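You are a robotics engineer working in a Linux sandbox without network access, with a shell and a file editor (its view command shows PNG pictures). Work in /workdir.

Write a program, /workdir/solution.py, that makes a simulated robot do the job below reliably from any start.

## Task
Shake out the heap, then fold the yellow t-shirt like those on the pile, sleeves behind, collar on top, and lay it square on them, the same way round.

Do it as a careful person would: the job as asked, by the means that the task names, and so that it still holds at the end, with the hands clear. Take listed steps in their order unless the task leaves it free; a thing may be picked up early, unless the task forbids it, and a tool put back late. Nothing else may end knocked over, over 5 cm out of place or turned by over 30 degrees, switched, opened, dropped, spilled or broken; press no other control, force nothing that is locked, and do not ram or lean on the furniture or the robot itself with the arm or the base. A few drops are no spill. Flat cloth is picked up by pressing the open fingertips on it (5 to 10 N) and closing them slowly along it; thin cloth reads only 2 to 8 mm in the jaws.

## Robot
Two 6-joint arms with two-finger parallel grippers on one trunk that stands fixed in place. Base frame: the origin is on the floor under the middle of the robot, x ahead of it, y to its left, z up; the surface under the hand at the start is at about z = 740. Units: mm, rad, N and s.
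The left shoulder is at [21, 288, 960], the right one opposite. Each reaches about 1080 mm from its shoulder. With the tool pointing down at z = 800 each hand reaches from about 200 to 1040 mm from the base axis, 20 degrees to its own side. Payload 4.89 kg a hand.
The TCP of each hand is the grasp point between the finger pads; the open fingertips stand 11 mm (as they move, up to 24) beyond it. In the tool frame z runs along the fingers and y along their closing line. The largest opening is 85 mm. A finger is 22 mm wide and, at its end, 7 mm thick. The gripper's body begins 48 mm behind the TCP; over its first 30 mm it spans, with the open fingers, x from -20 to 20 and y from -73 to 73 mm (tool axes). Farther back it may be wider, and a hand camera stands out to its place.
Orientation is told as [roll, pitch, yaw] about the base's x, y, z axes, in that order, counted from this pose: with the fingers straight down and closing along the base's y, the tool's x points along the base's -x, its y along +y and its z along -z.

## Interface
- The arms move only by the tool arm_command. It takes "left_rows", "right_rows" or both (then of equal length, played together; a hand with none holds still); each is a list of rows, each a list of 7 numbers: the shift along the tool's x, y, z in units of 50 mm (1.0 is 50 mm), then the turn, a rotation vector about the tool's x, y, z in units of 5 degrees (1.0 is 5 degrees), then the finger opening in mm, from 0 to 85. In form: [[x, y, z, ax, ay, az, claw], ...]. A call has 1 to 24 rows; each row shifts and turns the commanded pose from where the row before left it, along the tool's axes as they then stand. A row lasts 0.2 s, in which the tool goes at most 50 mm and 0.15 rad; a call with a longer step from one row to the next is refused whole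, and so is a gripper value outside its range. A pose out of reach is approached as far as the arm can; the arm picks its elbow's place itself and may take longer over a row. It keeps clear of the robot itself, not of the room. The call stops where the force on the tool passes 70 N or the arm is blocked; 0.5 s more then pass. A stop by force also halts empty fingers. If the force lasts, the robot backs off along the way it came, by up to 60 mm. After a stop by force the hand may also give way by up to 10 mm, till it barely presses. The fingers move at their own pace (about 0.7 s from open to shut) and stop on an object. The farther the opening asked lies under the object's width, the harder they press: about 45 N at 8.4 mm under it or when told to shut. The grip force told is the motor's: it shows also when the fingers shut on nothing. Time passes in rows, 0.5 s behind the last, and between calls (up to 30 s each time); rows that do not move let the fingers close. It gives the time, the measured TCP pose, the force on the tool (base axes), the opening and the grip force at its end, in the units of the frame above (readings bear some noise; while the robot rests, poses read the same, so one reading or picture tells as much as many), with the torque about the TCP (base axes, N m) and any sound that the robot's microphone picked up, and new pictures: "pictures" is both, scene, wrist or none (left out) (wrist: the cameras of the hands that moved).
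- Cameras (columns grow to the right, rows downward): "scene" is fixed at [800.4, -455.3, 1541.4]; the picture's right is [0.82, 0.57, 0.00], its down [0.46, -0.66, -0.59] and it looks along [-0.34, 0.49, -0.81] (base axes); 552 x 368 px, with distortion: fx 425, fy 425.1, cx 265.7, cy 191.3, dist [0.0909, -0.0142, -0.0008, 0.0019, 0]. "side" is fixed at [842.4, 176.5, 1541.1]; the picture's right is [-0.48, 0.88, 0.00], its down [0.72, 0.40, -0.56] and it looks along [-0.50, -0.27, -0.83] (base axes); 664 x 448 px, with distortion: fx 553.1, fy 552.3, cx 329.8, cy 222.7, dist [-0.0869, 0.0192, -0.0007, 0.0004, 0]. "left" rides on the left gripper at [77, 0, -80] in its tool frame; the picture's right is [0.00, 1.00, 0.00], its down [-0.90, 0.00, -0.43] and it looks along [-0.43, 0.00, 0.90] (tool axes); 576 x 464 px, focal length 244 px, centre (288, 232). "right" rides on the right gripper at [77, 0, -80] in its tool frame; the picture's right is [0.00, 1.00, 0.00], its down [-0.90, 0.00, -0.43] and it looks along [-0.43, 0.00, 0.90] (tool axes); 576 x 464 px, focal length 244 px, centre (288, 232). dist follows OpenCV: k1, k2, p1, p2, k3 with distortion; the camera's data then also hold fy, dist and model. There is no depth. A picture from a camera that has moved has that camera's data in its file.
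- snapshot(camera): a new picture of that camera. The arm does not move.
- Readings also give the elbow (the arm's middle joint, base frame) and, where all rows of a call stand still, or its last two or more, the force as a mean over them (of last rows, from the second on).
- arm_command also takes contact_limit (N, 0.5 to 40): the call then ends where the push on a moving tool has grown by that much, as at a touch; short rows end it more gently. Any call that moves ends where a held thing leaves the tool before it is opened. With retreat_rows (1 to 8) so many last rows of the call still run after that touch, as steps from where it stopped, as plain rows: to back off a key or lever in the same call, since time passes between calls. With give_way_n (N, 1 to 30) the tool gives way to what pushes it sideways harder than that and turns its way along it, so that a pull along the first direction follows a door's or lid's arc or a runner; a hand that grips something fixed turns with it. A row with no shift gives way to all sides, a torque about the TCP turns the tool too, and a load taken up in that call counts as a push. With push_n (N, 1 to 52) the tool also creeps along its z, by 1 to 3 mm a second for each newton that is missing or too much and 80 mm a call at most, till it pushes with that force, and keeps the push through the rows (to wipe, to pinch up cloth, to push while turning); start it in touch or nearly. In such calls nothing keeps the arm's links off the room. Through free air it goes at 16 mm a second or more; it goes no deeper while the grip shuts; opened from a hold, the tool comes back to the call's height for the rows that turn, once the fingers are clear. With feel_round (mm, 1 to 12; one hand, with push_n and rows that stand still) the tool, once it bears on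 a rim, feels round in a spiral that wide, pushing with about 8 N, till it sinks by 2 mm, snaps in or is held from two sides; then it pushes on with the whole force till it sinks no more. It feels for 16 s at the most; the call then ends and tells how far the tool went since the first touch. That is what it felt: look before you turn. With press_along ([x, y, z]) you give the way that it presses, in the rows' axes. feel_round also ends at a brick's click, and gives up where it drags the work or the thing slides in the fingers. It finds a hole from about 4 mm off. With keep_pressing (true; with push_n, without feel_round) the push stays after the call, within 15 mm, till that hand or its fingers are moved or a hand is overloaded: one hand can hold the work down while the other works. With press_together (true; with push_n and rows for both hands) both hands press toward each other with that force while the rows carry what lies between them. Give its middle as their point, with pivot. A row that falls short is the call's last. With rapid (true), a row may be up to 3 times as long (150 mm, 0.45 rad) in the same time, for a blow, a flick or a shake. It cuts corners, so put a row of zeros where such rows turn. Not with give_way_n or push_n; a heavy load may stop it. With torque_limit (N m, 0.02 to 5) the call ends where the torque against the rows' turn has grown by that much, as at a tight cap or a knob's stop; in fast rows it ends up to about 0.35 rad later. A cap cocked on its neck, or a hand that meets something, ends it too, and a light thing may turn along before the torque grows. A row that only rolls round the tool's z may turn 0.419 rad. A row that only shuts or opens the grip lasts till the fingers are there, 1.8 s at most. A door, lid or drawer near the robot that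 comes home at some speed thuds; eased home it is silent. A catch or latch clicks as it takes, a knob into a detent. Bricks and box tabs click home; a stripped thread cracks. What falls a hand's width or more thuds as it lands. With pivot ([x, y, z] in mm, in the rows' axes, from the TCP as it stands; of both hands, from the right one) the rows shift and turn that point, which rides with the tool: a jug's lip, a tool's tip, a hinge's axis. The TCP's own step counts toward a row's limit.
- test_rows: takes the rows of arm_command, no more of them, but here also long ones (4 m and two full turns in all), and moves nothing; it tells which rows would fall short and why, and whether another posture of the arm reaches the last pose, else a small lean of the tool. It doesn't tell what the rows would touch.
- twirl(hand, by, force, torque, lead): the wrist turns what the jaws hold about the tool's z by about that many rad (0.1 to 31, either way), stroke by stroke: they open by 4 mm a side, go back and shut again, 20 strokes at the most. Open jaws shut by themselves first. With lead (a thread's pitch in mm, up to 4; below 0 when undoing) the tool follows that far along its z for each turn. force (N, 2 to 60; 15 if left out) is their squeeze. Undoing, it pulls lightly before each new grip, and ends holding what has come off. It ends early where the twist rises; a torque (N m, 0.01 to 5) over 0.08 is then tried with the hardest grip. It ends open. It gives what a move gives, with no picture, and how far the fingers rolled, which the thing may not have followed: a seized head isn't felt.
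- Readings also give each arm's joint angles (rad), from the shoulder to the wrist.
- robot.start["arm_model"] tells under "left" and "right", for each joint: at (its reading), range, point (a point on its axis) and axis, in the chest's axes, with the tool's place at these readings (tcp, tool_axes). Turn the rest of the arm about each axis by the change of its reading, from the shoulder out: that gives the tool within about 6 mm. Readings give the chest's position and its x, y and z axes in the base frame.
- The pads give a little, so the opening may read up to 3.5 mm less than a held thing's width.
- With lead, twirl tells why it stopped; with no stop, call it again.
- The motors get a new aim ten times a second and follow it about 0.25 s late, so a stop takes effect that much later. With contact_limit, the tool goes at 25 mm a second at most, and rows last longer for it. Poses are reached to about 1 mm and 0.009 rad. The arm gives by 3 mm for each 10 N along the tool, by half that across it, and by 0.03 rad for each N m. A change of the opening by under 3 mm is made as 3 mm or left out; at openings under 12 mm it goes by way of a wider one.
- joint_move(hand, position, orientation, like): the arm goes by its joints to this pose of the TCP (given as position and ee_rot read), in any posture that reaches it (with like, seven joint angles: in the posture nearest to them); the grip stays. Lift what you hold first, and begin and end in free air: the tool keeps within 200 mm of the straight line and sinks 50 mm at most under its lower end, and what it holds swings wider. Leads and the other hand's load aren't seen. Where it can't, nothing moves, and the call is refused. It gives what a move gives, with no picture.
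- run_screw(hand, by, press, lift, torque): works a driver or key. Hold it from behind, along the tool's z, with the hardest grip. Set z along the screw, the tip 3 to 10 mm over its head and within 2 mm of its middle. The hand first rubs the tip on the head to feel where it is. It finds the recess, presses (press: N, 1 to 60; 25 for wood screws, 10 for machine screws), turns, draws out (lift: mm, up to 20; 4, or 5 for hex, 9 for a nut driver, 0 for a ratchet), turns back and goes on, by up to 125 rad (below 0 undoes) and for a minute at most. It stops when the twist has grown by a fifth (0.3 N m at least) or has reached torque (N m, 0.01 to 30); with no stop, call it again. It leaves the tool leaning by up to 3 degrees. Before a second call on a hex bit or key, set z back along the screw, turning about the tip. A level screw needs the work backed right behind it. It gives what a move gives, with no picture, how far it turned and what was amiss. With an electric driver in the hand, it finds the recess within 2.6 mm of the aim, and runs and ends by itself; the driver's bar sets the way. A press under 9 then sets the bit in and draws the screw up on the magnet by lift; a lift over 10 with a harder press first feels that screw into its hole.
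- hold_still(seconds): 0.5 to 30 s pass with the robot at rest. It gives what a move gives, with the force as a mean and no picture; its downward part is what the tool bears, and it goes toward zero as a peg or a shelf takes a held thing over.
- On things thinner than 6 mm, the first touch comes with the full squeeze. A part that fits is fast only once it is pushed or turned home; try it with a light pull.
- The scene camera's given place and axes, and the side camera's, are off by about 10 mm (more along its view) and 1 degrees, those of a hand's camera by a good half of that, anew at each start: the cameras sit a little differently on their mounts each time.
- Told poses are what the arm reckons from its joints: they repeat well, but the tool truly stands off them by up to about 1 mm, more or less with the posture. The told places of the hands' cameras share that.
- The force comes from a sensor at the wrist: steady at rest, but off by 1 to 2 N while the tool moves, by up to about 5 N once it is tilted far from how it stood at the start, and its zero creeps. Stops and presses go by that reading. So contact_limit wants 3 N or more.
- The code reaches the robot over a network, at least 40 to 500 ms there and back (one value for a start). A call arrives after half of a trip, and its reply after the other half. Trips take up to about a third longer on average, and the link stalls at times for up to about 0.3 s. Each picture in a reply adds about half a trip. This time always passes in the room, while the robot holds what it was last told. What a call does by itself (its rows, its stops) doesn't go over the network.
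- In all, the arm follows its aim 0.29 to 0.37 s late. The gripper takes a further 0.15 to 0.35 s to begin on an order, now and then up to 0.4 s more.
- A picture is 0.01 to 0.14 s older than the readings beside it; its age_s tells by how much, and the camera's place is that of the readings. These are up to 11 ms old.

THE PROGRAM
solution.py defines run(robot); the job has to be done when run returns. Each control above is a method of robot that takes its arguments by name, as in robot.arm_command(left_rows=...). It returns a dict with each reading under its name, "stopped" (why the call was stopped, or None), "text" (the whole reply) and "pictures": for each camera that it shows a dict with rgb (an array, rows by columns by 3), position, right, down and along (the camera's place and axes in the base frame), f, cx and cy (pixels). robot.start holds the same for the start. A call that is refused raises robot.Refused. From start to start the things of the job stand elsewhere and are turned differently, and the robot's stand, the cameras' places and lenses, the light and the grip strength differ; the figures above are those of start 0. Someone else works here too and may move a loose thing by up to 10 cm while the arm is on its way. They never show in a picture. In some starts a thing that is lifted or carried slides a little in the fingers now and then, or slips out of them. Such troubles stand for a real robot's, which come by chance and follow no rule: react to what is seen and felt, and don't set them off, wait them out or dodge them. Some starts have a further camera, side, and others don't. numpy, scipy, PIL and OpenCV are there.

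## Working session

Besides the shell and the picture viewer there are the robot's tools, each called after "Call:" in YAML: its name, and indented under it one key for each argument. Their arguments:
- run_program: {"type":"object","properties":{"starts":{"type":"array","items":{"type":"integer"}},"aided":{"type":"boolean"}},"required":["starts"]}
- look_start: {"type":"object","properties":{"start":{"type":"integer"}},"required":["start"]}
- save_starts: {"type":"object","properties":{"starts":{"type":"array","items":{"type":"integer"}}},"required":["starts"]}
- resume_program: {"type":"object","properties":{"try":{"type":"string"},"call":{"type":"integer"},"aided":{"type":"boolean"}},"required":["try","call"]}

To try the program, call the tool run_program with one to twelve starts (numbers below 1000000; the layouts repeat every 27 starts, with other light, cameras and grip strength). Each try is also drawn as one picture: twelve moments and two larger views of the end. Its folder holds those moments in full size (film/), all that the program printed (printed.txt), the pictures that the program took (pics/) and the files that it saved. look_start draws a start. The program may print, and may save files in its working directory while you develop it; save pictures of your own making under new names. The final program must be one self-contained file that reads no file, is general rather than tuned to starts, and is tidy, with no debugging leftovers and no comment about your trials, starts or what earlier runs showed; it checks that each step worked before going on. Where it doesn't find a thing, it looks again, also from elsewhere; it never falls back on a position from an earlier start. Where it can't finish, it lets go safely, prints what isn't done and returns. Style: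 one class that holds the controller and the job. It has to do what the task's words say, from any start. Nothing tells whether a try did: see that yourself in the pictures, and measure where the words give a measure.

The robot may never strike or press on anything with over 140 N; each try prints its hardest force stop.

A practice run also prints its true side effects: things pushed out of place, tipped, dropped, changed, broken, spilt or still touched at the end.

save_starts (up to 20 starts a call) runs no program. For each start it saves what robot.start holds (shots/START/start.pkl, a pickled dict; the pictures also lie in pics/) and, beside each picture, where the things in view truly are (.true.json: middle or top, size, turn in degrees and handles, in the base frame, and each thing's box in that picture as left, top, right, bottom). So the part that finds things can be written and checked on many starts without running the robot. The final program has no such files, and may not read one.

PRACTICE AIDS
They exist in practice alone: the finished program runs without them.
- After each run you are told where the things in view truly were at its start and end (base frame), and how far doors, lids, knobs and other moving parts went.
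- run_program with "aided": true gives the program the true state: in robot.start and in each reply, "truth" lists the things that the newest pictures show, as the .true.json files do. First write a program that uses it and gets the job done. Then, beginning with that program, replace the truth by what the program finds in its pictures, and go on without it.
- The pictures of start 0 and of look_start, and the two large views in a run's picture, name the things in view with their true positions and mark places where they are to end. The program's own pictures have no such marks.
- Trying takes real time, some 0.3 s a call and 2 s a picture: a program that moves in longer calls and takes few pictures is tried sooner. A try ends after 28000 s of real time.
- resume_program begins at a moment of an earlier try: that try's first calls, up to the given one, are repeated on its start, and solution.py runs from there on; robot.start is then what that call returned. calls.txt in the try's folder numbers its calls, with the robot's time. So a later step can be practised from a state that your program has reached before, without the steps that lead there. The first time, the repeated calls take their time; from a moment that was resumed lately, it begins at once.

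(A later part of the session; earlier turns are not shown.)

```bash
cd /workdir; sed -n '417p;945p;1392p' src/main.py; sed -n 18,112p src/main.py
```

```text
        paths = self.in_rows({hand: track[[1, 1, 1, 1, 2, 3, 4, 5]] for hand, track in plan.items()},
        fall = np.stack([np.nan_to_num(np.nanmedian(np.roll(light, 1, k) - np.roll(light, -1, k), 0))
        return shape, self.fit(shape, [[(370, half), (0, half), (0, -half), (370, -half)]], frame)[0]
from scipy.spatial.distance import cdist
from scipy.spatial.transform import Rotation

HANDS = ('left', 'right')
ORDERS = (HANDS, HANDS[::-1])
SIDE = {'left': 1, 'right': -1}
BASE = {hand: np.array([60.0, 420.0 * SIDE[hand], 960.0]) for hand in HANDS}
PARK = {hand: np.array([430.0, 560.0 * SIDE[hand], 1060, 0, 0, 0, 85]) for hand in HANDS}
UP = np.array([0.0, 0.0, 1.0])
POINTING_DOWN = np.diag([-1.0, 1.0, -1.0])
FINGERTIP = 24.0
HAND_BALLS = np.array([
    (0, 0, -16, 24), (0, 0, -49, 32), (0, 35, -84, 30), (0, -35, -84, 30), (77, 0, -109, 28),
    (-48, 0, -124, 26), (0, 0, -124, 44), (0, 0, -164, 44), (0, 0, -214, 46), (0, 0, -266, 48),
    (0, 0, -314, 46)], float)
ARM_BALLS = (48, 46, 46, 50, 48, 50, 54, 60, 60, 70, 90, 78, 72, 80, 92, 96)
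LEANS = np.array([(0.0, 0.0)] + [
    (size * np.cos(turn), size * np.sin(turn))
    for size, count in ((0.2, 8), (0.4, 8), (0.6, 12), (0.85, 12), (1.1, 12))
    for turn in np.arange(count) * 2 * np.pi / count])
HARMLESS_STOPS = ('left the tool', 'as was asked', 'near the other arm')
PRESSED, LANDING, FREE = 0.0, 0.45, 1.0
FINGERS_IN_PICTURE = np.array([
    (0, 335), (90, 325), (145, 262), (230, 262), (240, 330), (228, 392), (348, 392), (336, 330),
    (346, 262), (431, 262), (486, 325), (576, 335), (576, 464), (0, 464)])

TABLE = 740.0
CRUISE = 140.0
CELL = 2.0
YELLOW, BLUE = 54, 210
PALE_BAND = cv2.getStructuringElement(cv2.MORPH_ELLIPSE, (13, 13))

HALF_WIDTH = 154.0
LENGTH = 436.0
HEM_CORNER = np.array([18.0, HALF_WIDTH])
CUFF = np.array([320.0, 210.0])
SHOULDERS = np.array([(LENGTH - 22, 74), (LENGTH - 22, -74)])
HEM_EDGES = [[(110, HALF_WIDTH), (0, HALF_WIDTH), (0, -HALF_WIDTH), (110, -HALF_WIDTH)]]
BODY_EDGES = [[(220, 161), (0, 158), (0, -158), (220, -161)]]
FLAT_OUTLINE = [(0, HALF_WIDTH), CUFF, (LENGTH, 50), (LENGTH, -50), CUFF * (1, -1),
                (0, -HALF_WIDTH)]
HUNG_OUTLINES = {1: [(0, 120), (480, 120), (480, -120), (0, -120)],
                 2: [(0, 215), (340, 170), (340, -170), (0, -215)]}

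JAW = 36.0
CORNER_INSET = 18.0
HEM_INSET = -2.0
HEM_HOLD = 14.0
CUFF_INSET = 8.0
SLEEVE_SLACK = 30.0
HEM_SLACK = 18.0
SHOULDER_INSET = 10.0
SHOULDER_HOLD = 19.0
SHOULDER_BEYOND = 18.0
CUFF_SPAN = 400.0
CUFF_DROP = 410.0
ARC = ((0.15, 0.33), (0.5, 0.42), (0.85, 0.24))
SWEEP = 45.0
SHOULDER_SWEEP = 34.0
LAND_LEAN = 0.4
SOLO_COST = 8.0
JUT = 17.0
WRINKLES = 0.0152
RESERVE = 12.0
RISK_COST = 18.0
SLIDE_COST = 5.0
SLIDE_PUSH = 3.5
SAFE_PUSH = 50.0
SKEW_COST = 3.0
SCOOP_JAW = 46.0
SCOOP_LEAN = 0.8
SCOOP_RUN = 50.0
SCOOP_INSET = 27.0
SCOOP_SKEWS = (0.6, 0.9, 0.3, 1.2, 0.0, 1.5, -0.3, -0.6, -0.9)
SLANTS = np.array([(SCOOP_LEAN + more, aside) for more in (0, 0.15, 0.3, -0.15, -0.3, -0.45, -0.6)
                   for aside in (0, 0.12, -0.12, 0.25, -0.25, 0.4, -0.4)])
DIAGONALS = {1: np.array([211.0, -200.0]), -1: np.array([247.0, 155.0])}
CORNER_DRIFTS = {1: -8.0, -1: 0.0}
CORNER_COSTS = {1: 3.0, -1: 0.0}
CLIMB = ((1.08, 25), (0.85, 70), (0.6, 90), (0.35, 93), (0.16, 78), (0.05, 44), (0, 22))
RETREAT = ((0, 28), (26, 28), (52, 28), (56, 120))
TOLERANCES = (17, 19, 21, 22)
MAX_LAYS = 12
MAX_PINCHES = 4
THIN_HOLD, FIRM_HOLD = 0.9, 1.4
SHAKES = 3
SETTLE = 2.0


def wrap(angle):
    return (angle + np.pi) % (2 * np.pi) - np.pi


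def heading(vector):
    return np.arctan2(vector[..., 1], vector[..., 0])
```

```bash
cd /workdir; wc -l src/main.py; awk 'length>100{print FILENAME": "FNR}' src/main.py; sed -n 1,330p src/main.py
```

```text
1538 src/main.py
src/main.py: 417
src/main.py: 945
src/main.py: 1392
"""Shake out a heaped T-shirt, fold it, and lay it on the pile of folded shirts.

Lengths are in mm and angles in rad.
A pose is [x, y, z, yaw, lean x, lean y, opening], told for the tips of the shut fingers.
A station is a pose with an eighth number: how far the hand may lean from it to stay in reach.
A track is the list of stations that one hand goes through.
A frame is [x, y, heading]; a shirt's frame lies mid-hem (or mid-fold) and heads for the collar.
A grip on the folded shirt is (hand, side of the corner, skew of the fingers, roll of the hand).
A stage is a frame of the folded shirt, then the hand's way back, its height and its opening.
"""
import itertools
import warnings

import cv2
import numpy as np
from scipy import ndimage
from scipy.optimize import least_squares
from scipy.spatial.distance import cdist
from scipy.spatial.transform import Rotation

HANDS = ('left', 'right')
ORDERS = (HANDS, HANDS[::-1])
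SIDE = {'left': 1, 'right': -1}
BASE = {hand: np.array([60.0, 420.0 * SIDE[hand], 960.0]) for hand in HANDS}
PARK = {hand: np.array([430.0, 560.0 * SIDE[hand], 1060, 0, 0, 0, 85]) for hand in HANDS}
UP = np.array([0.0, 0.0, 1.0])
POINTING_DOWN = np.diag([-1.0, 1.0, -1.0])
FINGERTIP = 24.0
HAND_BALLS = np.array([
    (0, 0, -16, 24), (0, 0, -49, 32), (0, 35, -84, 30), (0, -35, -84, 30), (77, 0, -109, 28),
    (-48, 0, -124, 26), (0, 0, -124, 44), (0, 0, -164, 44), (0, 0, -214, 46), (0, 0, -266, 48),
    (0, 0, -314, 46)], float)
ARM_BALLS = (48, 46, 46, 50, 48, 50, 54, 60, 60, 70, 90, 78, 72, 80, 92, 96)
LEANS = np.array([(0.0, 0.0)] + [
    (size * np.cos(turn), size * np.sin(turn))
    for size, count in ((0.2, 8), (0.4, 8), (0.6, 12), (0.85, 12), (1.1, 12))
    for turn in np.arange(count) * 2 * np.pi / count])
HARMLESS_STOPS = ('left the tool', 'as was asked', 'near the other arm')
PRESSED, LANDING, FREE = 0.0, 0.45, 1.0
FINGERS_IN_PICTURE = np.array([
    (0, 335), (90, 325), (145, 262), (230, 262), (240, 330), (228, 392), (348, 392), (336, 330),
    (346, 262), (431, 262), (486, 325), (576, 335), (576, 464), (0, 464)])

TABLE = 740.0
CRUISE = 140.0
CELL = 2.0
YELLOW, BLUE = 54, 210
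PALE_BAND = cv2.getStructuringElement(cv2.MORPH_ELLIPSE, (13, 13))

HALF_WIDTH = 154.0
LENGTH = 436.0
HEM_CORNER = np.array([18.0, HALF_WIDTH])
CUFF = np.array([320.0, 210.0])
SHOULDERS = np.array([(LENGTH - 22, 74), (LENGTH - 22, -74)])
HEM_EDGES = [[(110, HALF_WIDTH), (0, HALF_WIDTH), (0, -HALF_WIDTH), (110, -HALF_WIDTH)]]
BODY_EDGES = [[(220, 161), (0, 158), (0, -158), (220, -161)]]
FLAT_OUTLINE = [(0, HALF_WIDTH), CUFF, (LENGTH, 50), (LENGTH, -50), CUFF * (1, -1),
                (0, -HALF_WIDTH)]
HUNG_OUTLINES = {1: [(0, 120), (480, 120), (480, -120), (0, -120)],
                 2: [(0, 215), (340, 170), (340, -170), (0, -215)]}

JAW = 36.0
CORNER_INSET = 18.0
HEM_INSET = -2.0
HEM_HOLD = 14.0
CUFF_INSET = 8.0
SLEEVE_SLACK = 30.0
HEM_SLACK = 18.0
SHOULDER_INSET = 10.0
SHOULDER_HOLD = 19.0
SHOULDER_BEYOND = 18.0
CUFF_SPAN = 400.0
CUFF_DROP = 410.0
ARC = ((0.15, 0.33), (0.5, 0.42), (0.85, 0.24))
SWEEP = 45.0
SHOULDER_SWEEP = 34.0
LAND_LEAN = 0.4
SOLO_COST = 8.0
JUT = 17.0
WRINKLES = 0.0152
RESERVE = 12.0
RISK_COST = 18.0
SLIDE_COST = 5.0
SLIDE_PUSH = 3.5
SAFE_PUSH = 50.0
SKEW_COST = 3.0
SCOOP_JAW = 46.0
SCOOP_LEAN = 0.8
SCOOP_RUN = 50.0
SCOOP_INSET = 27.0
SCOOP_SKEWS = (0.6, 0.9, 0.3, 1.2, 0.0, 1.5, -0.3, -0.6, -0.9)
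SLANTS = np.array([(SCOOP_LEAN + more, aside) for more in (0, 0.15, 0.3, -0.15, -0.3, -0.45, -0.6)
                   for aside in (0, 0.12, -0.12, 0.25, -0.25, 0.4, -0.4)])
DIAGONALS = {1: np.array([211.0, -200.0]), -1: np.array([247.0, 155.0])}
CORNER_DRIFTS = {1: -8.0, -1: 0.0}
CORNER_COSTS = {1: 3.0, -1: 0.0}
CLIMB = ((1.08, 25), (0.85, 70), (0.6, 90), (0.35, 93), (0.16, 78), (0.05, 44), (0, 22))
RETREAT = ((0, 28), (26, 28), (52, 28), (56, 120))
TOLERANCES = (17, 19, 21, 22)
MAX_LAYS = 12
MAX_PINCHES = 4
THIN_HOLD, FIRM_HOLD = 0.9, 1.4
SHAKES = 3
SETTLE = 2.0


def wrap(angle):
    return (angle + np.pi) % (2 * np.pi) - np.pi


def heading(vector):
    return np.arctan2(vector[..., 1], vector[..., 0])


def direction(angle):
    return np.stack([np.cos(angle), np.sin(angle)], -1)


def length(vector):
    return np.linalg.norm(vector, axis=-1)


def turned(points, angle):
    x, y = np.moveaxis(np.asarray(points, float), -1, 0)
    cos, sin = np.cos(angle), np.sin(angle)
    return np.stack([x * cos - y * sin, x * sin + y * cos], -1)


def to_world(frame, points):
    return frame[..., :2] + turned(points, frame[..., 2])


def to_frame(frame, points):
    return turned(points - frame[:2], -frame[2])


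def dotted(lines, spacing):
    """Points about `spacing` apart along each of these polylines."""
    pieces = [np.linspace(a, b, int(length(b - a) / spacing) + 1, endpoint=False)
              for line in lines for a, b in zip(np.array(line[:-1]), np.array(line[1:]))]
    return np.vstack(pieces)


def grid_around(centre, reach, cell):
    steps = np.arange(-reach, reach, cell)
    return np.stack(np.meshgrid(centre[0] + steps, centre[1] + steps), -1)


def leaning(lean):
    return Rotation.from_rotvec(np.c_[lean[:, 1], -lean[:, 0], np.zeros(len(lean))])


def tool_axes(poses):
    yaw = Rotation.from_rotvec(np.outer(poses[:, 3], UP))
    return (leaning(poses[:, 4:6]) * yaw).as_matrix() @ POINTING_DOWN


def finger_dip(poses):
    """How much lower than the pose's point a leaning hand's half-open fingers reach."""
    return abs(tool_axes(poses)[:, 2, :2]) @ (11, 18)


class ShirtFolder:
    """Drives the two arms and does the job."""

    def __init__(self, robot):
        self.robot = robot
        self.state = robot.start
        self.pose = {hand: PARK[hand].copy() for hand in HANDS}
        self.mounts = {hand: np.zeros(6) for hand in HANDS}
        self.edges = np.zeros((0, 3))
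        self.walls = np.zeros((0, 3))
        self.pile = None
        self.shirt_place = None
        self.lays = []
        self.reserve = 0
        self.random = np.random.default_rng(0)
        self.read_poses()

    # ------------------------------------------------------------------ the arms and their room

    def arm(self, hand, poses):
        """For each pose: the arm's margin to its limits and the room, and balls that cover it."""
        base, side = BASE[hand], SIDE[hand]
        axes = tool_axes(poses)
        wrist = poses[:, :3] - (242 + FINGERTIP) * axes[:, :, 2]
        away = (wrist - base)[:, :2]
        swing = heading(away) + side * np.arcsin(np.minimum(134 / length(away), 1))
        outward = np.c_[direction(swing), np.zeros(len(poses))]
        across = np.cross(UP, outward)
        link = np.cross(axes[:, :, 2], across)
        link /= length(link)[:, None]
        joint = wrist - 100 * link
        radius, rise = ((joint - base) * outward).sum(1), joint[:, 2] - base[2]
        span = np.hypot(radius, rise)
        bend = np.arccos(np.clip((425 ** 2 + span ** 2 - 392 ** 2) / (850 * span), -1, 1))
        pitch = (np.arctan2(rise, radius) + bend)[:, None]
        upper = 425 * (np.cos(pitch) * outward + np.sin(pitch) * UP)
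        offset = side * across
        forearm, elbow = joint + 127 * offset, base + upper - 7 * offset
        centres = [poses[:, :3] + axes @ ball[:3] for ball in HAND_BALLS]
        centres += [joint, joint - 45 * link, joint + 63 * offset, forearm, forearm + 35 * offset]
        centres += [forearm + (elbow - forearm) * part for part in (0.2, 0.4, 0.6, 0.8, 1)]
        centres += [base - 138 * offset + upper * part for part in (0, 0.2, 0.4, 0.6, 0.8, 1)]
        centres = np.stack(centres, 1)
        sizes = np.tile(np.r_[HAND_BALLS[:, 3], ARM_BALLS], (len(poses), 1))
        sizes[:, :2] += 0.6 * np.maximum(0, poses[:, 6:7] - SCOOP_JAW)
        near, size = centres[:, :16], sizes[:, :16]
        roll = np.arctan2((axes[:, :, 1] * link).sum(1), -(axes[:, :, 0] * link).sum(1))
        margins = [
            802 - span, span - 215, radius - 178, 100 * (2.9 - abs(roll)),
            100 * (3.3 - abs(poses[:, 3] - swing)),
            (near[..., 0] - size - np.where(near[..., 2] < 900, 170, 65)).min(1),
            2 * (near[..., 2] - size - TABLE)[:, 2:].min(1)]
        if self.pile:
            clear = np.maximum(near[..., 2] - self.pile['top'], self.from_pile(near[..., :2]))
            margins.append(2 * (clear - size).min(1))
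        for wall in self.walls:
            margins.append((wall[2] - 25 - centres[..., :2] @ wall[:2] - sizes).min(1))
        return np.min(margins, 0), np.dstack([centres, sizes])

    @staticmethod
    def gaps(balls, others):
        """The clearance between each posture of one arm and each posture of the other."""
        a, b = balls.reshape(-1, 4), others.reshape(-1, 4)
        gaps = cdist(a[:, :3], b[:, :3]) - a[:, 3:] - b[:, 3]
        return gaps.reshape(len(balls), -1, len(others), others.shape[1]).min((1, 3))

    def margin(self, paths, rest):
        """The least margin along these paths, while a hand with none stays at its rest."""
        count = len(next(iter(paths.values())))
        (margins, left), (others, right) = [
            self.arm(hand, paths.get(hand, np.tile(rest[hand], (count, 1)))) for hand in HANDS]
        apart = length(left[:, :, None, :3] - right[:, None, :, :3])
        gaps = apart - left[:, :, None, 3] - right[:, None, :, 3]
        return min(margins.min(), others.min(), gaps.min())

    def margin_at(self, poses):
        return self.margin({hand: pose[None] for hand, pose in poses.items()}, poses)

    def is_clear(self, plan):
        """Whether the plan is safe also between its stations, with an idle hand parked."""
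        paths = {hand: np.linspace(poses[:-1], poses[1:], 7).reshape(-1, 7)
                 for hand, poses in plan.items()}
        return self.margin(paths, PARK) > -9

    def from_edges(self, points):
        """How far these points lie inside the table's edges."""
        return (self.edges[:, 2] - points @ self.edges[:, :2].T).min(-1)

    def from_pile(self, points):
        """How far these points lie outside the pile."""
        size = self.pile['size']
        beyond = abs(to_frame(self.pile['frame'], points) - (size[0] / 2, 0)) - size / 2
        return length(np.maximum(beyond, 0)) + np.minimum(beyond.max(-1), 0)

    # ------------------------------------------------------------------ moving

    def read_poses(self):
        """Take the commanded poses from the readings."""
        for hand in HANDS:
            turn = Rotation.from_euler('xyz', self.state[hand + '_ee_rot'])
            fingers = -turn.apply(UP)
            tip = np.array(self.state[hand + '_position']) + FINGERTIP * fingers
            lean = fingers[:2] / np.sinc(np.arccos(min(-fingers[2], 1)) / np.pi)
            yaw = heading((leaning(lean[None]).inv() * turn).apply((1, 0, 0))[0])
            before = self.pose[hand][3]
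            self.pose[hand] = np.r_[tip, before + wrap(yaw - before), lean, self.pose[hand][6]]

    def holds(self, hand, least=THIN_HOLD):
        return self.pose[hand][6] == 0 and least < self.state[hand + '_finger_gap'] < 40

    def command(self, paths, **options):
        """One call with a row for each pose. Tells whether it ran to its end."""
        for hand, path in paths.items():
            poses = np.vstack([self.pose[hand], path])
            axes = tool_axes(poses)
            back = axes[:-1].transpose(0, 2, 1)
            shifts = back @ np.diff(poses[:, :3] - FINGERTIP * axes[:, :, 2], axis=0)[..., None]
            turns = Rotation.from_matrix(back @ axes[1:]).as_rotvec()
            rows = np.c_[shifts[..., 0] / 50, np.degrees(turns) / 5, path[:, 6]]
            options[hand + '_rows'] = rows.tolist()
        self.state = self.robot.arm_command(**options)
        self.pose.update({hand: path[-1].copy() for hand, path in paths.items()})
        stopped = self.state['stopped'] or ''
        if not stopped and 'out of reach' not in self.state['text']:
            return True
        self.read_poses()
        if stopped and not any(words in stopped for words in HARMLESS_STOPS):
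            raise RuntimeError(stopped)
        return False

    def in_rows(self, ways, step, turn):
        """Cut the hands' ways into rows that they play together."""
        ways = {hand: np.vstack([self.pose[hand], np.array(way)[:, :7]])
                for hand, way in ways.items()}
        moves = np.array([np.diff(way, axis=0) for way in ways.values()])
        turns = abs(moves[..., 3]) + length(moves[..., 4:6])
        counts = np.maximum(length(moves[..., :3]) / step, turns / turn).max(0).astype(int) + 1
        paths = {}
        for hand, way in ways.items():
            paths[hand] = np.vstack([np.linspace(np.r_[a[:6], b[6]], b, count + 1)[1:]
                                     for a, b, count in zip(way, way[1:], counts)])
        return paths

    def glide(self, ways, step=40, turn=0.14, **options):
        """Go through these poses. If cloth slips out on the way, the hands go on without it."""
        paths = self.in_rows(ways, step, turn)
        if self.margin(paths, self.pose) < min(-16, self.margin_at(self.pose) - 2):
            raise RuntimeError('the way is not clear')
        setbacks = 0
        while len(next(iter(paths.values()))):
            part = {hand: path[:24] for hand, path in paths.items()}
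            if self.command(part, **options):
                paths = {hand: path[24:] for hand, path in paths.items()}
                continue
            if 'contact_limit' in options:
                return
            off = sum(length(part[hand][:, :3] - self.pose[hand][:3]) for hand in part)
            rest = {hand: path[off.argmin():] for hand, path in paths.items()}
            setbacks += 1
            if all(length(path[-1, :3] - self.pose[hand][:3]) < 3 * setbacks
                   for hand, path in paths.items()):
                return
            if setbacks > 6:
                raise RuntimeError('a pose was out of reach')
            if setbacks > 1:
                for hand, path in rest.items():
                    aside = self.pose[hand].copy()
                    aside[:4] += self.random.uniform((-15, -15, 0, -0.2), (15, 15, 20, 0.2))
```

```bash
cd /workdir; sed -n 330,760p src/main.py
```

```text
                    aside[:4] += self.random.uniform((-15, -15, 0, -0.2), (15, 15, 20, 0.2))
                    rest[hand] = np.vstack([aside, path])
            paths = self.in_rows(rest, step, turn)

    def swing(self, hand, start, end):
        """Poses on an arc round the arm's base. A hand that holds cloth stays shut."""
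        base, ends = BASE[hand][:2], []
        for pose in (start, end):
            angle = heading(pose[:2] - base)
            ends.append(np.r_[length(pose[:2] - base), angle, pose[2:4], turned(pose[4:6], -angle)])
        way = np.linspace(*ends, 13)[1:]
        opening = 0 if self.holds(hand) else end[6]
        return np.c_[base + way[:, :1] * direction(way[:, 1]), way[:, 2:4],
                     turned(way[:, 4:6], way[:, 1]), np.full(len(way), opening)]

    def routes(self, goal):
        """Routes for both hands: straight, by turns, by way of parking, then by random detours."""
        now = dict(self.pose)
        yield [now, goal]
        for hand in HANDS:
            yield [now, {**now, hand: goal[hand]}, goal]
        for first, second in itertools.product(HANDS, HANDS):
            yield [now, {**now, first: PARK[first]}, PARK, {**PARK, second: goal[second]}, goal]
        for _ in range(150):
            via = {}
            for hand in HANDS:
                via[hand] = self.swing(hand, now[hand], goal[hand])[self.random.integers(12)]
                via[hand][:6] += self.random.uniform(-1, 1, 6) * (120, 120, 0, 0.5, 0.3, 0.3)
                via[hand][2] += self.random.uniform(0, 150)
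            yield [now, via, goal]

    def travel(self, goals):
        """Take the hands to these poses through free air. A hand with no goal parks."""
        goal = {**PARK, **{hand: pose[:7] for hand, pose in goals.items()}}
        enough = min(15, self.margin_at(self.pose), self.margin_at(goal)) - 3
        best = (-np.inf, None)
        for route in self.routes(goal):
            legs = [{hand: self.swing(hand, a[hand], b[hand]) for hand in HANDS}
                    for a, b in zip(route, route[1:])]
            margin = min(self.margin(leg, PARK) for leg in legs)
            if margin > best[0] + 2:
                best = (margin, legs)
            if margin > enough:
                break
        for leg in best[1]:
            size = max(length((way[-1] - self.pose[hand])[:6] * (1, 1, 1, 250, 250, 250))
                       for hand, way in leg.items())
            every = 1 if size > 700 else 2 if size > 300 else 4
            self.glide({hand: way[every - 1::every] for hand, way in leg.items()}, 90, 0.35,
                       rapid=True)

    def pinch(self, plan):
        """Go to the plan's first stations and pinch up the cloth at its second ones."""
        self.travel({hand: track[0] for hand, track in plan.items()})
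        empty = {hand: track[[0, 1]] for hand, track in plan.items()}
        for least in (FIRM_HOLD, FIRM_HOLD, THIN_HOLD):
            self.glide(empty)
            rows = {hand: np.tile(self.pose[hand], (6, 1)) for hand in empty}
            for path in rows.values():
                path[-1, 6] = 0
            self.command(rows, push_n=7)
            self.read_poses()
            for hand in plan:
                self.pose[hand][2] -= 2
            empty = {hand: np.vstack([self.pose[hand], plan[hand][[1, 1, 1]]])
                     for hand in plan if not self.holds(hand, least)}
            if not empty:
                return True
            for way in empty.values():
                way[:3, 2] += 20
        self.glide({hand: [np.r_[self.pose[hand][:6], JAW]] for hand in plan})
        self.glide({hand: track[:1] for hand, track in plan.items()})
        return False

    def set_down(self, plan, step=35):
        """Carry the cloth through the plan; its last two stations wipe the held edge flat."""
        self.glide({hand: track[:-2] for hand, track in plan.items()}, step)
        held = all(self.holds(hand) for hand in plan)
        self.glide({hand: [np.r_[track[-3, :6], track[-2, 6]]] for hand, track in plan.items()})
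        self.glide({hand: track[-2:-1] for hand, track in plan.items()}, 15)
        self.glide({hand: track[-1:] for hand, track in plan.items()})
        return held

    def slide(self, plan):
        """Press the fingertips on the cloth and take it along over the table."""
        self.travel({hand: track[0] for hand, track in plan.items()})
        self.glide({hand: track[1:2] for hand, track in plan.items()})
        paths = self.in_rows({hand: track[[1, 1, 1, 1, 2, 3, 4, 5]] for hand, track in plan.items()},
                             30, 0.14)
        self.command({hand: path[:24] for hand, path in paths.items()}, push_n=SLIDE_PUSH)
        self.read_poses()
        self.glide({hand: track[-1:] for hand, track in plan.items()})

    def let_go(self):
        """Lower whatever is held, open the hands and lift them clear."""
        self.read_poses()
        for opening, height in ((None, CRUISE), (JAW, None), (JAW, CRUISE)):
            ways = {}
            for hand in HANDS:
                pose = self.pose[hand].copy()
                if opening is None and self.holds(hand):
                    pose[2] = min(pose[2], TABLE + height)
                elif opening and height:
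                    pose[2] = max(pose[2], TABLE + height)
                elif opening:
                    pose[6] = max(pose[6], opening)
                ways[hand] = [pose]
            try:
                self.command({hand: path[:24]
                              for hand, path in self.in_rows(ways, 30, 0.14).items()})
            except (RuntimeError, self.robot.Refused) as trouble:
                print('While letting go:', trouble)

    # ------------------------------------------------------------------ planning

    def postures(self, hand, track):
        """The ways that a hand may lean at each station, cheapest first, or None."""
        fingers = to_world(track[1, [0, 1, 3]], [(0, JAW / 2), (0, -JAW / 2)])
        if track[1, 7] == PRESSED and self.from_edges(fingers).min() < 2 * self.reserve:
            return None
        track = track.copy()
        outward = heading(track[0, :2] - BASE[hand][:2])
        track[:, 3] += outward + wrap(track[0, 3] - outward) - track[0, 3]
        rolls = (abs(LEANS[:, 1]) < 1e-6) & (length(LEANS) < 0.7)
        station, lean = np.nonzero((track[:, 7:] > PRESSED) | rolls)
        poses = track[station, :7]
        poses[:, 4:6] += turned(LEANS[lean], poses[:, 3])
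        poses[:, 2] += np.maximum(0, finger_dip(poses) - finger_dip(track)[station])
        margins, balls = self.arm(hand, poses)
        costs = (length(LEANS[lean]) / np.maximum(track[station, 7], 0.35)) ** 2
        costs += np.maximum(0, 1 - margins / 25)
        usable = (margins > self.reserve) & (length(poses[:, 4:6]) < 1.2)
        choices = []
        for index in range(len(track)):
            found = np.flatnonzero(usable & (station == index))
            if not len(found):
                return None
            found = found[np.argsort(costs[found])[:16]]
            choices.append((costs[found], poses[found], balls[found]))
        return choices

    def pair_up(self, choices):
        """The cheapest postures, station by station, that keep the arms apart."""
        total, poses = 0, []
        for station in zip(*choices):
            costs, picks = station[0][0], [0] * len(station)
            if len(station) == 2:
                (own, _, balls), (other, _, others) = station
                costs = own[:1] + other[:1]
                if self.gaps(balls[:1], others[:1])[0, 0] < 30:
                    gaps = self.gaps(balls, others)
                    costs = own[:, None] + other + (1 + self.reserve) * np.maximum(0, 1 - gaps / 30)
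                    costs[gaps < 0] = np.inf
                    picks = np.unravel_index(costs.argmin(), costs.shape)
            total += costs.min()
            if total == np.inf:
                return np.inf, None
            poses.append([choice[1][pick] for choice, pick in zip(station, picks)])
        return total, np.array(poses).transpose(1, 0, 2)

    def arrange(self, tracks, turns=2, hands=None):
        """Share tracks out to the hands, each turned as suits it best: (cost, plan)."""
        best = (np.inf, None)
        for order in [hands] if hands else itertools.permutations(HANDS, len(tracks)):
            options = []
            for hand, track in zip(order, tracks):
                found = []
                for turn in np.arange(turns) * 2 * np.pi / turns:
                    choices = self.postures(hand, track + np.eye(8)[3] * turn)
                    if choices:
                        extra = 1.5 * np.sin(turn) ** 2
                        found.append((sum(c[0][0] for c in choices) + extra, extra, choices))
                options.append(sorted(found, key=lambda option: option[0])[:3])
                if not found:
                    break
            for option in itertools.product(*options):
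                least, extra, choices = zip(*option)
                if sum(least) < best[0]:
                    cost, poses = self.pair_up(choices)
                    if cost + sum(extra) < best[0] and self.is_clear(dict(zip(order, poses))):
                        best = (cost + sum(extra), dict(zip(order, poses)))
        return best

    @staticmethod
    def track(start, way, stations):
        """A track along `way`; each station is (distance, height, lean, opening, freedom)."""
        distance, height, lean, opening, freedom = np.array(stations, float).T
        return np.c_[start + np.outer(distance, way), TABLE + height,
                     np.full(len(height), heading(np.array(way)) + np.pi / 2),
                     -np.outer(lean, way), opening, freedom]

    @staticmethod
    def placed(frame, tracks):
        tracks = np.array(tracks)
        tracks[..., :2] = to_world(frame, tracks[..., :2])
        tracks[..., 3] += frame[2]
        tracks[..., 4:6] = turned(tracks[..., 4:6], frame[2])
        return tracks

    @staticmethod
    def pick_up(floor=0, opening=JAW):
        return [(0, CRUISE, 0, opening, PRESSED), (0, floor + 5, 0, opening, PRESSED)]

    @staticmethod
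    def put_down(distance, floor=0, sweep=SWEEP):
        return [(distance, floor + 11, LAND_LEAN, 0, LANDING),
                (distance + sweep, floor + 6, 0, 22, LANDING),
                (distance + sweep, floor + CRUISE, 0, 22, FREE)]

    def fold_track(self, start, way, distance, floor, sweep=SWEEP):
        """Take an edge over a low arc and put it down that far along `way`."""
        arc = [(distance * along, 8 + floor * along + distance * up, LAND_LEAN * along, 0, FREE)
               for along, up in ARC]
        return self.track(start, way, self.pick_up() + arc + self.put_down(distance, floor, sweep))

    def flap_track(self, point, back=0):
        """A track in the shirt's frame that folds this point of a side over onto the back."""
        beyond = abs(point[1]) - self.pile['size'][1] / 2
        slack, floor = (SLEEVE_SLACK, 10) if point[0] > LENGTH / 2 else (HEM_SLACK, 4)
        way = np.array([-back, -np.sign(point[1]) * max(2 * beyond - slack, beyond)])
        return self.fold_track(point, way / length(way), length(way), floor)

    def side_fold(self, side):
        return np.array([self.flap_track(point * (1, side)) for point in (CUFF, HEM_CORNER)])

    def top_fold(self, shoulders=SHOULDERS, hems=SHOULDERS * (0, 1)):
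        """Tracks in the shirt's frame that bring the shoulders over onto the hem."""
        starts = shoulders - (SHOULDER_INSET, 0)
        ways = hems - (SHOULDER_BEYOND, 0) - starts
        return np.array([self.fold_track(start, way / length(way), length(way), 8, SHOULDER_SWEEP)
                         for start, way in zip(starts, ways)])

    def packet_frame(self, frame):
        """Where the top fold will leave the folded shirt."""
        return np.r_[to_world(frame, (LENGTH / 2 - 30, 0)), frame[2] + np.pi]

    def lay_tracks(self, offsets, drop):
        """Tracks in the frame of the held edge that lay hanging cloth out behind the hands."""
        stations = [(-drop - 20, drop, 0, 0, FREE), (90 - drop, drop + 30, 0, 0, FREE),
                    (-drop / 2, drop * 0.46, 0.1, 0, FREE), (-70, 48, LAND_LEAN, 0, FREE)]
        return np.array([self.track((0, offset), (-1, 0), stations + self.put_down(-15))
                         for offset in offsets])

    def lifted(self, grips, onward, spin):
        """Put before `onward` the stations that pinch at `grips` and turn by `spin` on the way."""
        start, end = grips[:, :2].mean(0), onward[:, 0, :2].mean(0)
        tracks = []
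        for grip, rest in zip(grips, onward):
            way = direction(grip[2])
            rise = rest[0, 2] - TABLE
            track = self.track(grip[:2], way, self.pick_up(*grip[3:]) + [
                (0, max(rise * up, grip[3] + 90), 0, 0, FREE) for up in (0.3, 0.8, 1, 1)])
            for station, part in zip(track[2:], (0, 0.25, 0.5, 0.75)):
                station[:2] = start + (end - start) * part
                station[:2] += turned(grip[:2] - start, spin * part)
                station[3] += spin * part
            rest = rest.copy()
            rest[:, 3] = track[0, 3] + spin
            tracks.append(np.vstack([track, rest]))
        return np.array(tracks)

    @staticmethod
    def scoop(frame):
        """Stages that work a finger in under a corner of the folded shirt and grip it."""
        slant = (SCOOP_JAW / 2 + 7) * np.sin(SCOOP_LEAN) - 2
        return np.c_[np.tile(frame, (4, 1)), [
            (SCOOP_RUN, CRUISE, SCOOP_JAW), (SCOOP_RUN, slant, SCOOP_JAW), (0, slant, SCOOP_JAW),
            (0, 13, 0)]]

    def climb(self, side, goal):
        """Stages that draw the folded shirt cornerwise up onto the pile and leave it there."""
        top = self.pile['top'] - TABLE
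        goal = np.r_[to_world(goal, (0, -CORNER_DRIFTS[side])), goal[2]]
        stages = [(*to_world(goal, DIAGONALS[side] * part), goal[2], 0, top + above, 0)
                  for part, above in CLIMB]
        return np.array(stages + [(*goal, back, top + above, 30) for back, above in RETREAT])

    def corner_tips(self, grip, stages):
        """Where the fingertips are at each stage, and which way they point."""
        _, side, skew, _ = grip
        pointing = stages[:, 2] - side * skew
        hold = (SCOOP_INSET, side * (self.pile['size'][1] / 2 - SCOOP_INSET))
        return to_world(stages[:, :3], hold) - stages[:, 3:4] * direction(pointing), pointing

    def slanted(self, grip, stages):
        """Poses for these stages, as near the usual slant as is in reach: (cost, poses)."""
        hand, roll = grip[0], grip[3]
        tips, pointing = self.corner_tips(grip, stages)
        yaws = pointing + roll * np.pi / 2
        outward = heading(tips[0] - BASE[hand][:2])
        yaws += outward + wrap(yaws[0] - outward) - yaws[0]
        poses = np.c_[tips, TABLE + stages[:, 4], yaws, 0 * tips, stages[:, 5]]
        weights = np.select([stages[:, 5] == SCOOP_JAW, stages[:, 5] > 0], [20, 0.3], 1)
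        costs = np.full(len(stages), np.inf)
        for slants in (SLANTS[:1], SLANTS):
            todo = np.flatnonzero(costs > 0)
            trials = np.tile(poses[todo], (len(slants), 1, 1))
            trials[..., 4:6] = turned(slants[:, None], pointing[todo])
            margins = self.arm(hand, trials.reshape(-1, 7))[0].reshape(len(slants), -1)
            extra = np.outer((((slants - SLANTS[0]) / (0.45, 0.3)) ** 2).sum(1), weights[todo])
            extra = np.where(margins < -6, np.inf, extra + np.maximum(0, 0.2 - margins / 30))
            costs[todo], poses[todo] = extra.min(0), trials[extra.argmin(0), range(len(todo))]
            if not costs.any():
                break
        return costs.sum(), poses

    @staticmethod
    def grip_cost(grip):
        return CORNER_COSTS[grip[1]] + SKEW_COST * (grip[2] - SCOOP_SKEWS[0]) ** 2

    def stacking_grips(self):
        """The grips that reach the pile, with their costs, best first."""
        costs = []
        for grip in itertools.product(HANDS, (1, -1), SCOOP_SKEWS, (1, -1)):
            cost, poses = self.slanted(grip, self.climb(grip[1], self.pile['frame']))
            if cost < np.inf and self.is_clear({grip[0]: poses}):
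                costs.append((cost + self.grip_cost(grip), grip))
        corners = [[entry for entry in sorted(costs) if entry[1][:2] == corner][:8]
                   for corner in itertools.product(HANDS, (1, -1))]
        return sorted(entry for entries in corners for entry in entries
                      if entry[0] < min(costs)[0] + 10)

    def ways_to_pile(self, hand, side, frame, goal):
        """Ways to drag the folded shirt by its corner from frame to goal, with their costs."""
        size = self.pile['size']
        half = np.array([size[0] / 2, 0])
        first, last = [np.r_[to_world(end, half), end[2]] for end in (frame, goal)]
        knots = np.linspace(first, last, 4) + np.zeros((4000, 1, 1))
        spins = wrap(last[2] - first[2]) + 2 * np.pi * self.random.integers(-1, 2, len(knots))
        knots[..., 2] = first[2] + np.outer(spins, np.linspace(0, 1, 4))
        knots[:, 1:3] += (self.random.normal(size=(len(knots), 2, 3)) * (170, 170, 0.9)
                          * self.random.uniform(0.1, 1, (len(knots), 1, 1)))
        shares = [np.interp(np.linspace(0, 3, 16), range(4), row) for row in np.eye(4)]
        ways = np.einsum('nkd,ks->nsd', knots[abs(spins) < 4.5], shares)
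        steps = turned(np.diff(ways[..., :2], axis=1), -ways[:, 1:, 2])
        pushed = np.maximum(0, steps @ DIAGONALS[side] / length(DIAGONALS[side])).sum(1)
        ways[..., :2] = to_world(ways, -half)
        outline = dotted([np.array([(0, 1), (2, 1), (2, -1), (0, -1), (0, 1)]) * size / 2], 100)
        points = to_world(ways[:, :, None], outline)
        room = np.minimum(self.from_edges(points) + 15, self.from_pile(points) - 10)[:, 1:-1]
        room = room.min((1, 2))
        wrists = length(to_world(ways, (-130, side * 170)) - BASE[hand][:2])
        costs = length(np.diff(points, axis=1)).mean(2).sum(1) / 200 + (pushed / SAFE_PUSH) ** 2
        costs += pushed / SAFE_PUSH
        costs += (np.maximum(0, np.maximum(wrists - 880, 220 - wrists)) / 150).sum(1)
        costs += np.maximum(0, 1 - room / 25)
        order = [index for index in np.argsort(costs) if room[index] > 0][:25]
        return zip(costs[order], ways[order, 1:-1])

    def plan_stacking(self, frame, goal):
        """One hand scoops up a corner, drags it behind the pile and draws it up: (cost, plan)."""
        start, top = self.scoop(frame), self.pile['top'] - TABLE
        grips = [(cost + self.slanted(grip, start)[0], grip) for cost, grip in self.pile['grips']]
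        best = (np.inf, None)
        for hand, side in dict.fromkeys(grip[:2] for least, grip in grips if least < np.inf):
            end = self.climb(side, goal)
            for effort, way in self.ways_to_pile(hand, side, frame, end[0, :3]):
                end[:, 2] = way[-1, 2] + wrap(goal[2] - way[-1, 2])
                way = np.c_[way, np.zeros((len(way), 3))]
                for least, grip in grips:
                    if grip[:2] == (hand, side) and effort + least < best[0]:
                        tips, pointing = self.corner_tips(grip, way)
                        apart = self.from_pile(tips - 60 * direction(pointing))
                        way[:, 4] = np.interp(apart, (55, 110), (top + 12, 13))
                        cost, poses = self.slanted(grip, np.vstack([start, way, end]))
                        cost += effort + self.grip_cost(grip)
                        if cost < best[0] and self.is_clear({hand: poses}):
                            best = (cost, {hand: poses})
        return best

    def plan_side(self, frame, tracks):
        """Plan a side fold for both hands at once, or else its first pinch: (cost, plan)."""
        tracks = self.placed(frame, tracks)
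        cost, plan = self.arrange(tracks)
        if cost > SOLO_COST:
            costs, plans = zip(*[self.arrange([track]) for track in tracks])
            if SOLO_COST + sum(costs) < cost:
                return SOLO_COST + sum(costs), plans[0]
        return cost, plan

    def side_cost(self, frame, side):
        return self.plan_side(frame, self.side_fold(side))[0]

    def top_cost(self, frame, fold):
        """How awkward this top fold is in this frame, and the scooping up after it."""
        cost = self.arrange(self.placed(frame, fold))[0]
        if cost == np.inf:
            return cost
        scoop, best = self.scoop(self.packet_frame(frame)), np.inf
        for extra, grip in self.pile['grips']:
            extra -= self.pile['grips'][0][0]
            if extra < best:
                best = min(best, extra + self.slanted(grip, scoop)[0])
        overhang = -self.from_edges(to_world(frame, [(-40, 70), (-40, -70)])).min()
        return cost + best + max(0, overhang / 12)

    def folding_cost(self, frame, limit=np.inf, tries=150):
        """How awkward it is to fold a shirt that lies flat in this frame."""
        cost = sum(self.side_cost(frame, side) for side in (1, -1))
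        return cost + self.plan_slide(frame, self.top_fold(), tries)[0] if cost < limit else np.inf

    @staticmethod
    def strain(frames, tracks, orders=ORDERS):
        """A rough measure, for each frame, of how far from easy reach these tracks lie."""
        points = to_world(frames[:, None, None], tracks[..., :2])
        return np.min([sum((((length(points[:, k] - BASE[hand][:2]) - 620) / 260) ** 4).mean(1)
                           for k, hand in enumerate(order)) for order in orders], 0)

    def room_for(self, frames, outline):
        points = to_world(frames[:, None], dotted([[*outline, outline[0]]], 90))
        return np.minimum(self.from_edges(points), self.from_pile(points) - 30).min(1)

    def plan_slide(self, frame, fold, tries=150):
        """Where to slide the strip, if anywhere, to ease the top fold: (cost, goal, plan)."""
        best = (self.top_cost(frame, fold), frame, None)
        if best[0] < SLIDE_COST + 2:
            return best
        half, presses = self.pile['size'][1] / 2, np.array([(28, 0), (LENGTH - 45, 0)])
        outline = [(0, half), (LENGTH, half), (LENGTH, -half), (0, -half)]
        shifts = np.array([-270, -210, -160, -120, -90, -60, -40, -20, 0])
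        shifts = np.union1d(shifts, -shifts)
        moves = np.stack(np.meshgrid(shifts, shifts, np.radians(range(-100, 101, 10))), -1)
        moves[..., :2] = turned(moves[..., :2], frame[2])
        middle = np.r_[to_world(frame, (LENGTH / 2, 0)), frame[2]]
        ways = middle + moves.reshape(-1, 1, 3) * np.linspace(0, 1, 5)[:, None]
        ways[..., :2] = to_world(ways, (-LENGTH / 2, 0))
        ways = ways[self.from_pile(to_world(ways[:, -1:], fold[:, -1, :2])).min(1) > 12]
        for stage in (4, 3, 2, 1):
            ways = ways[self.room_for(ways[:, stage], outline) > 8 * stage - 27]
        steps = to_frame(frame, to_world(ways[:, -1:], presses)) - presses
        sizes = SLIDE_COST + length(steps).max(1) / 80
```

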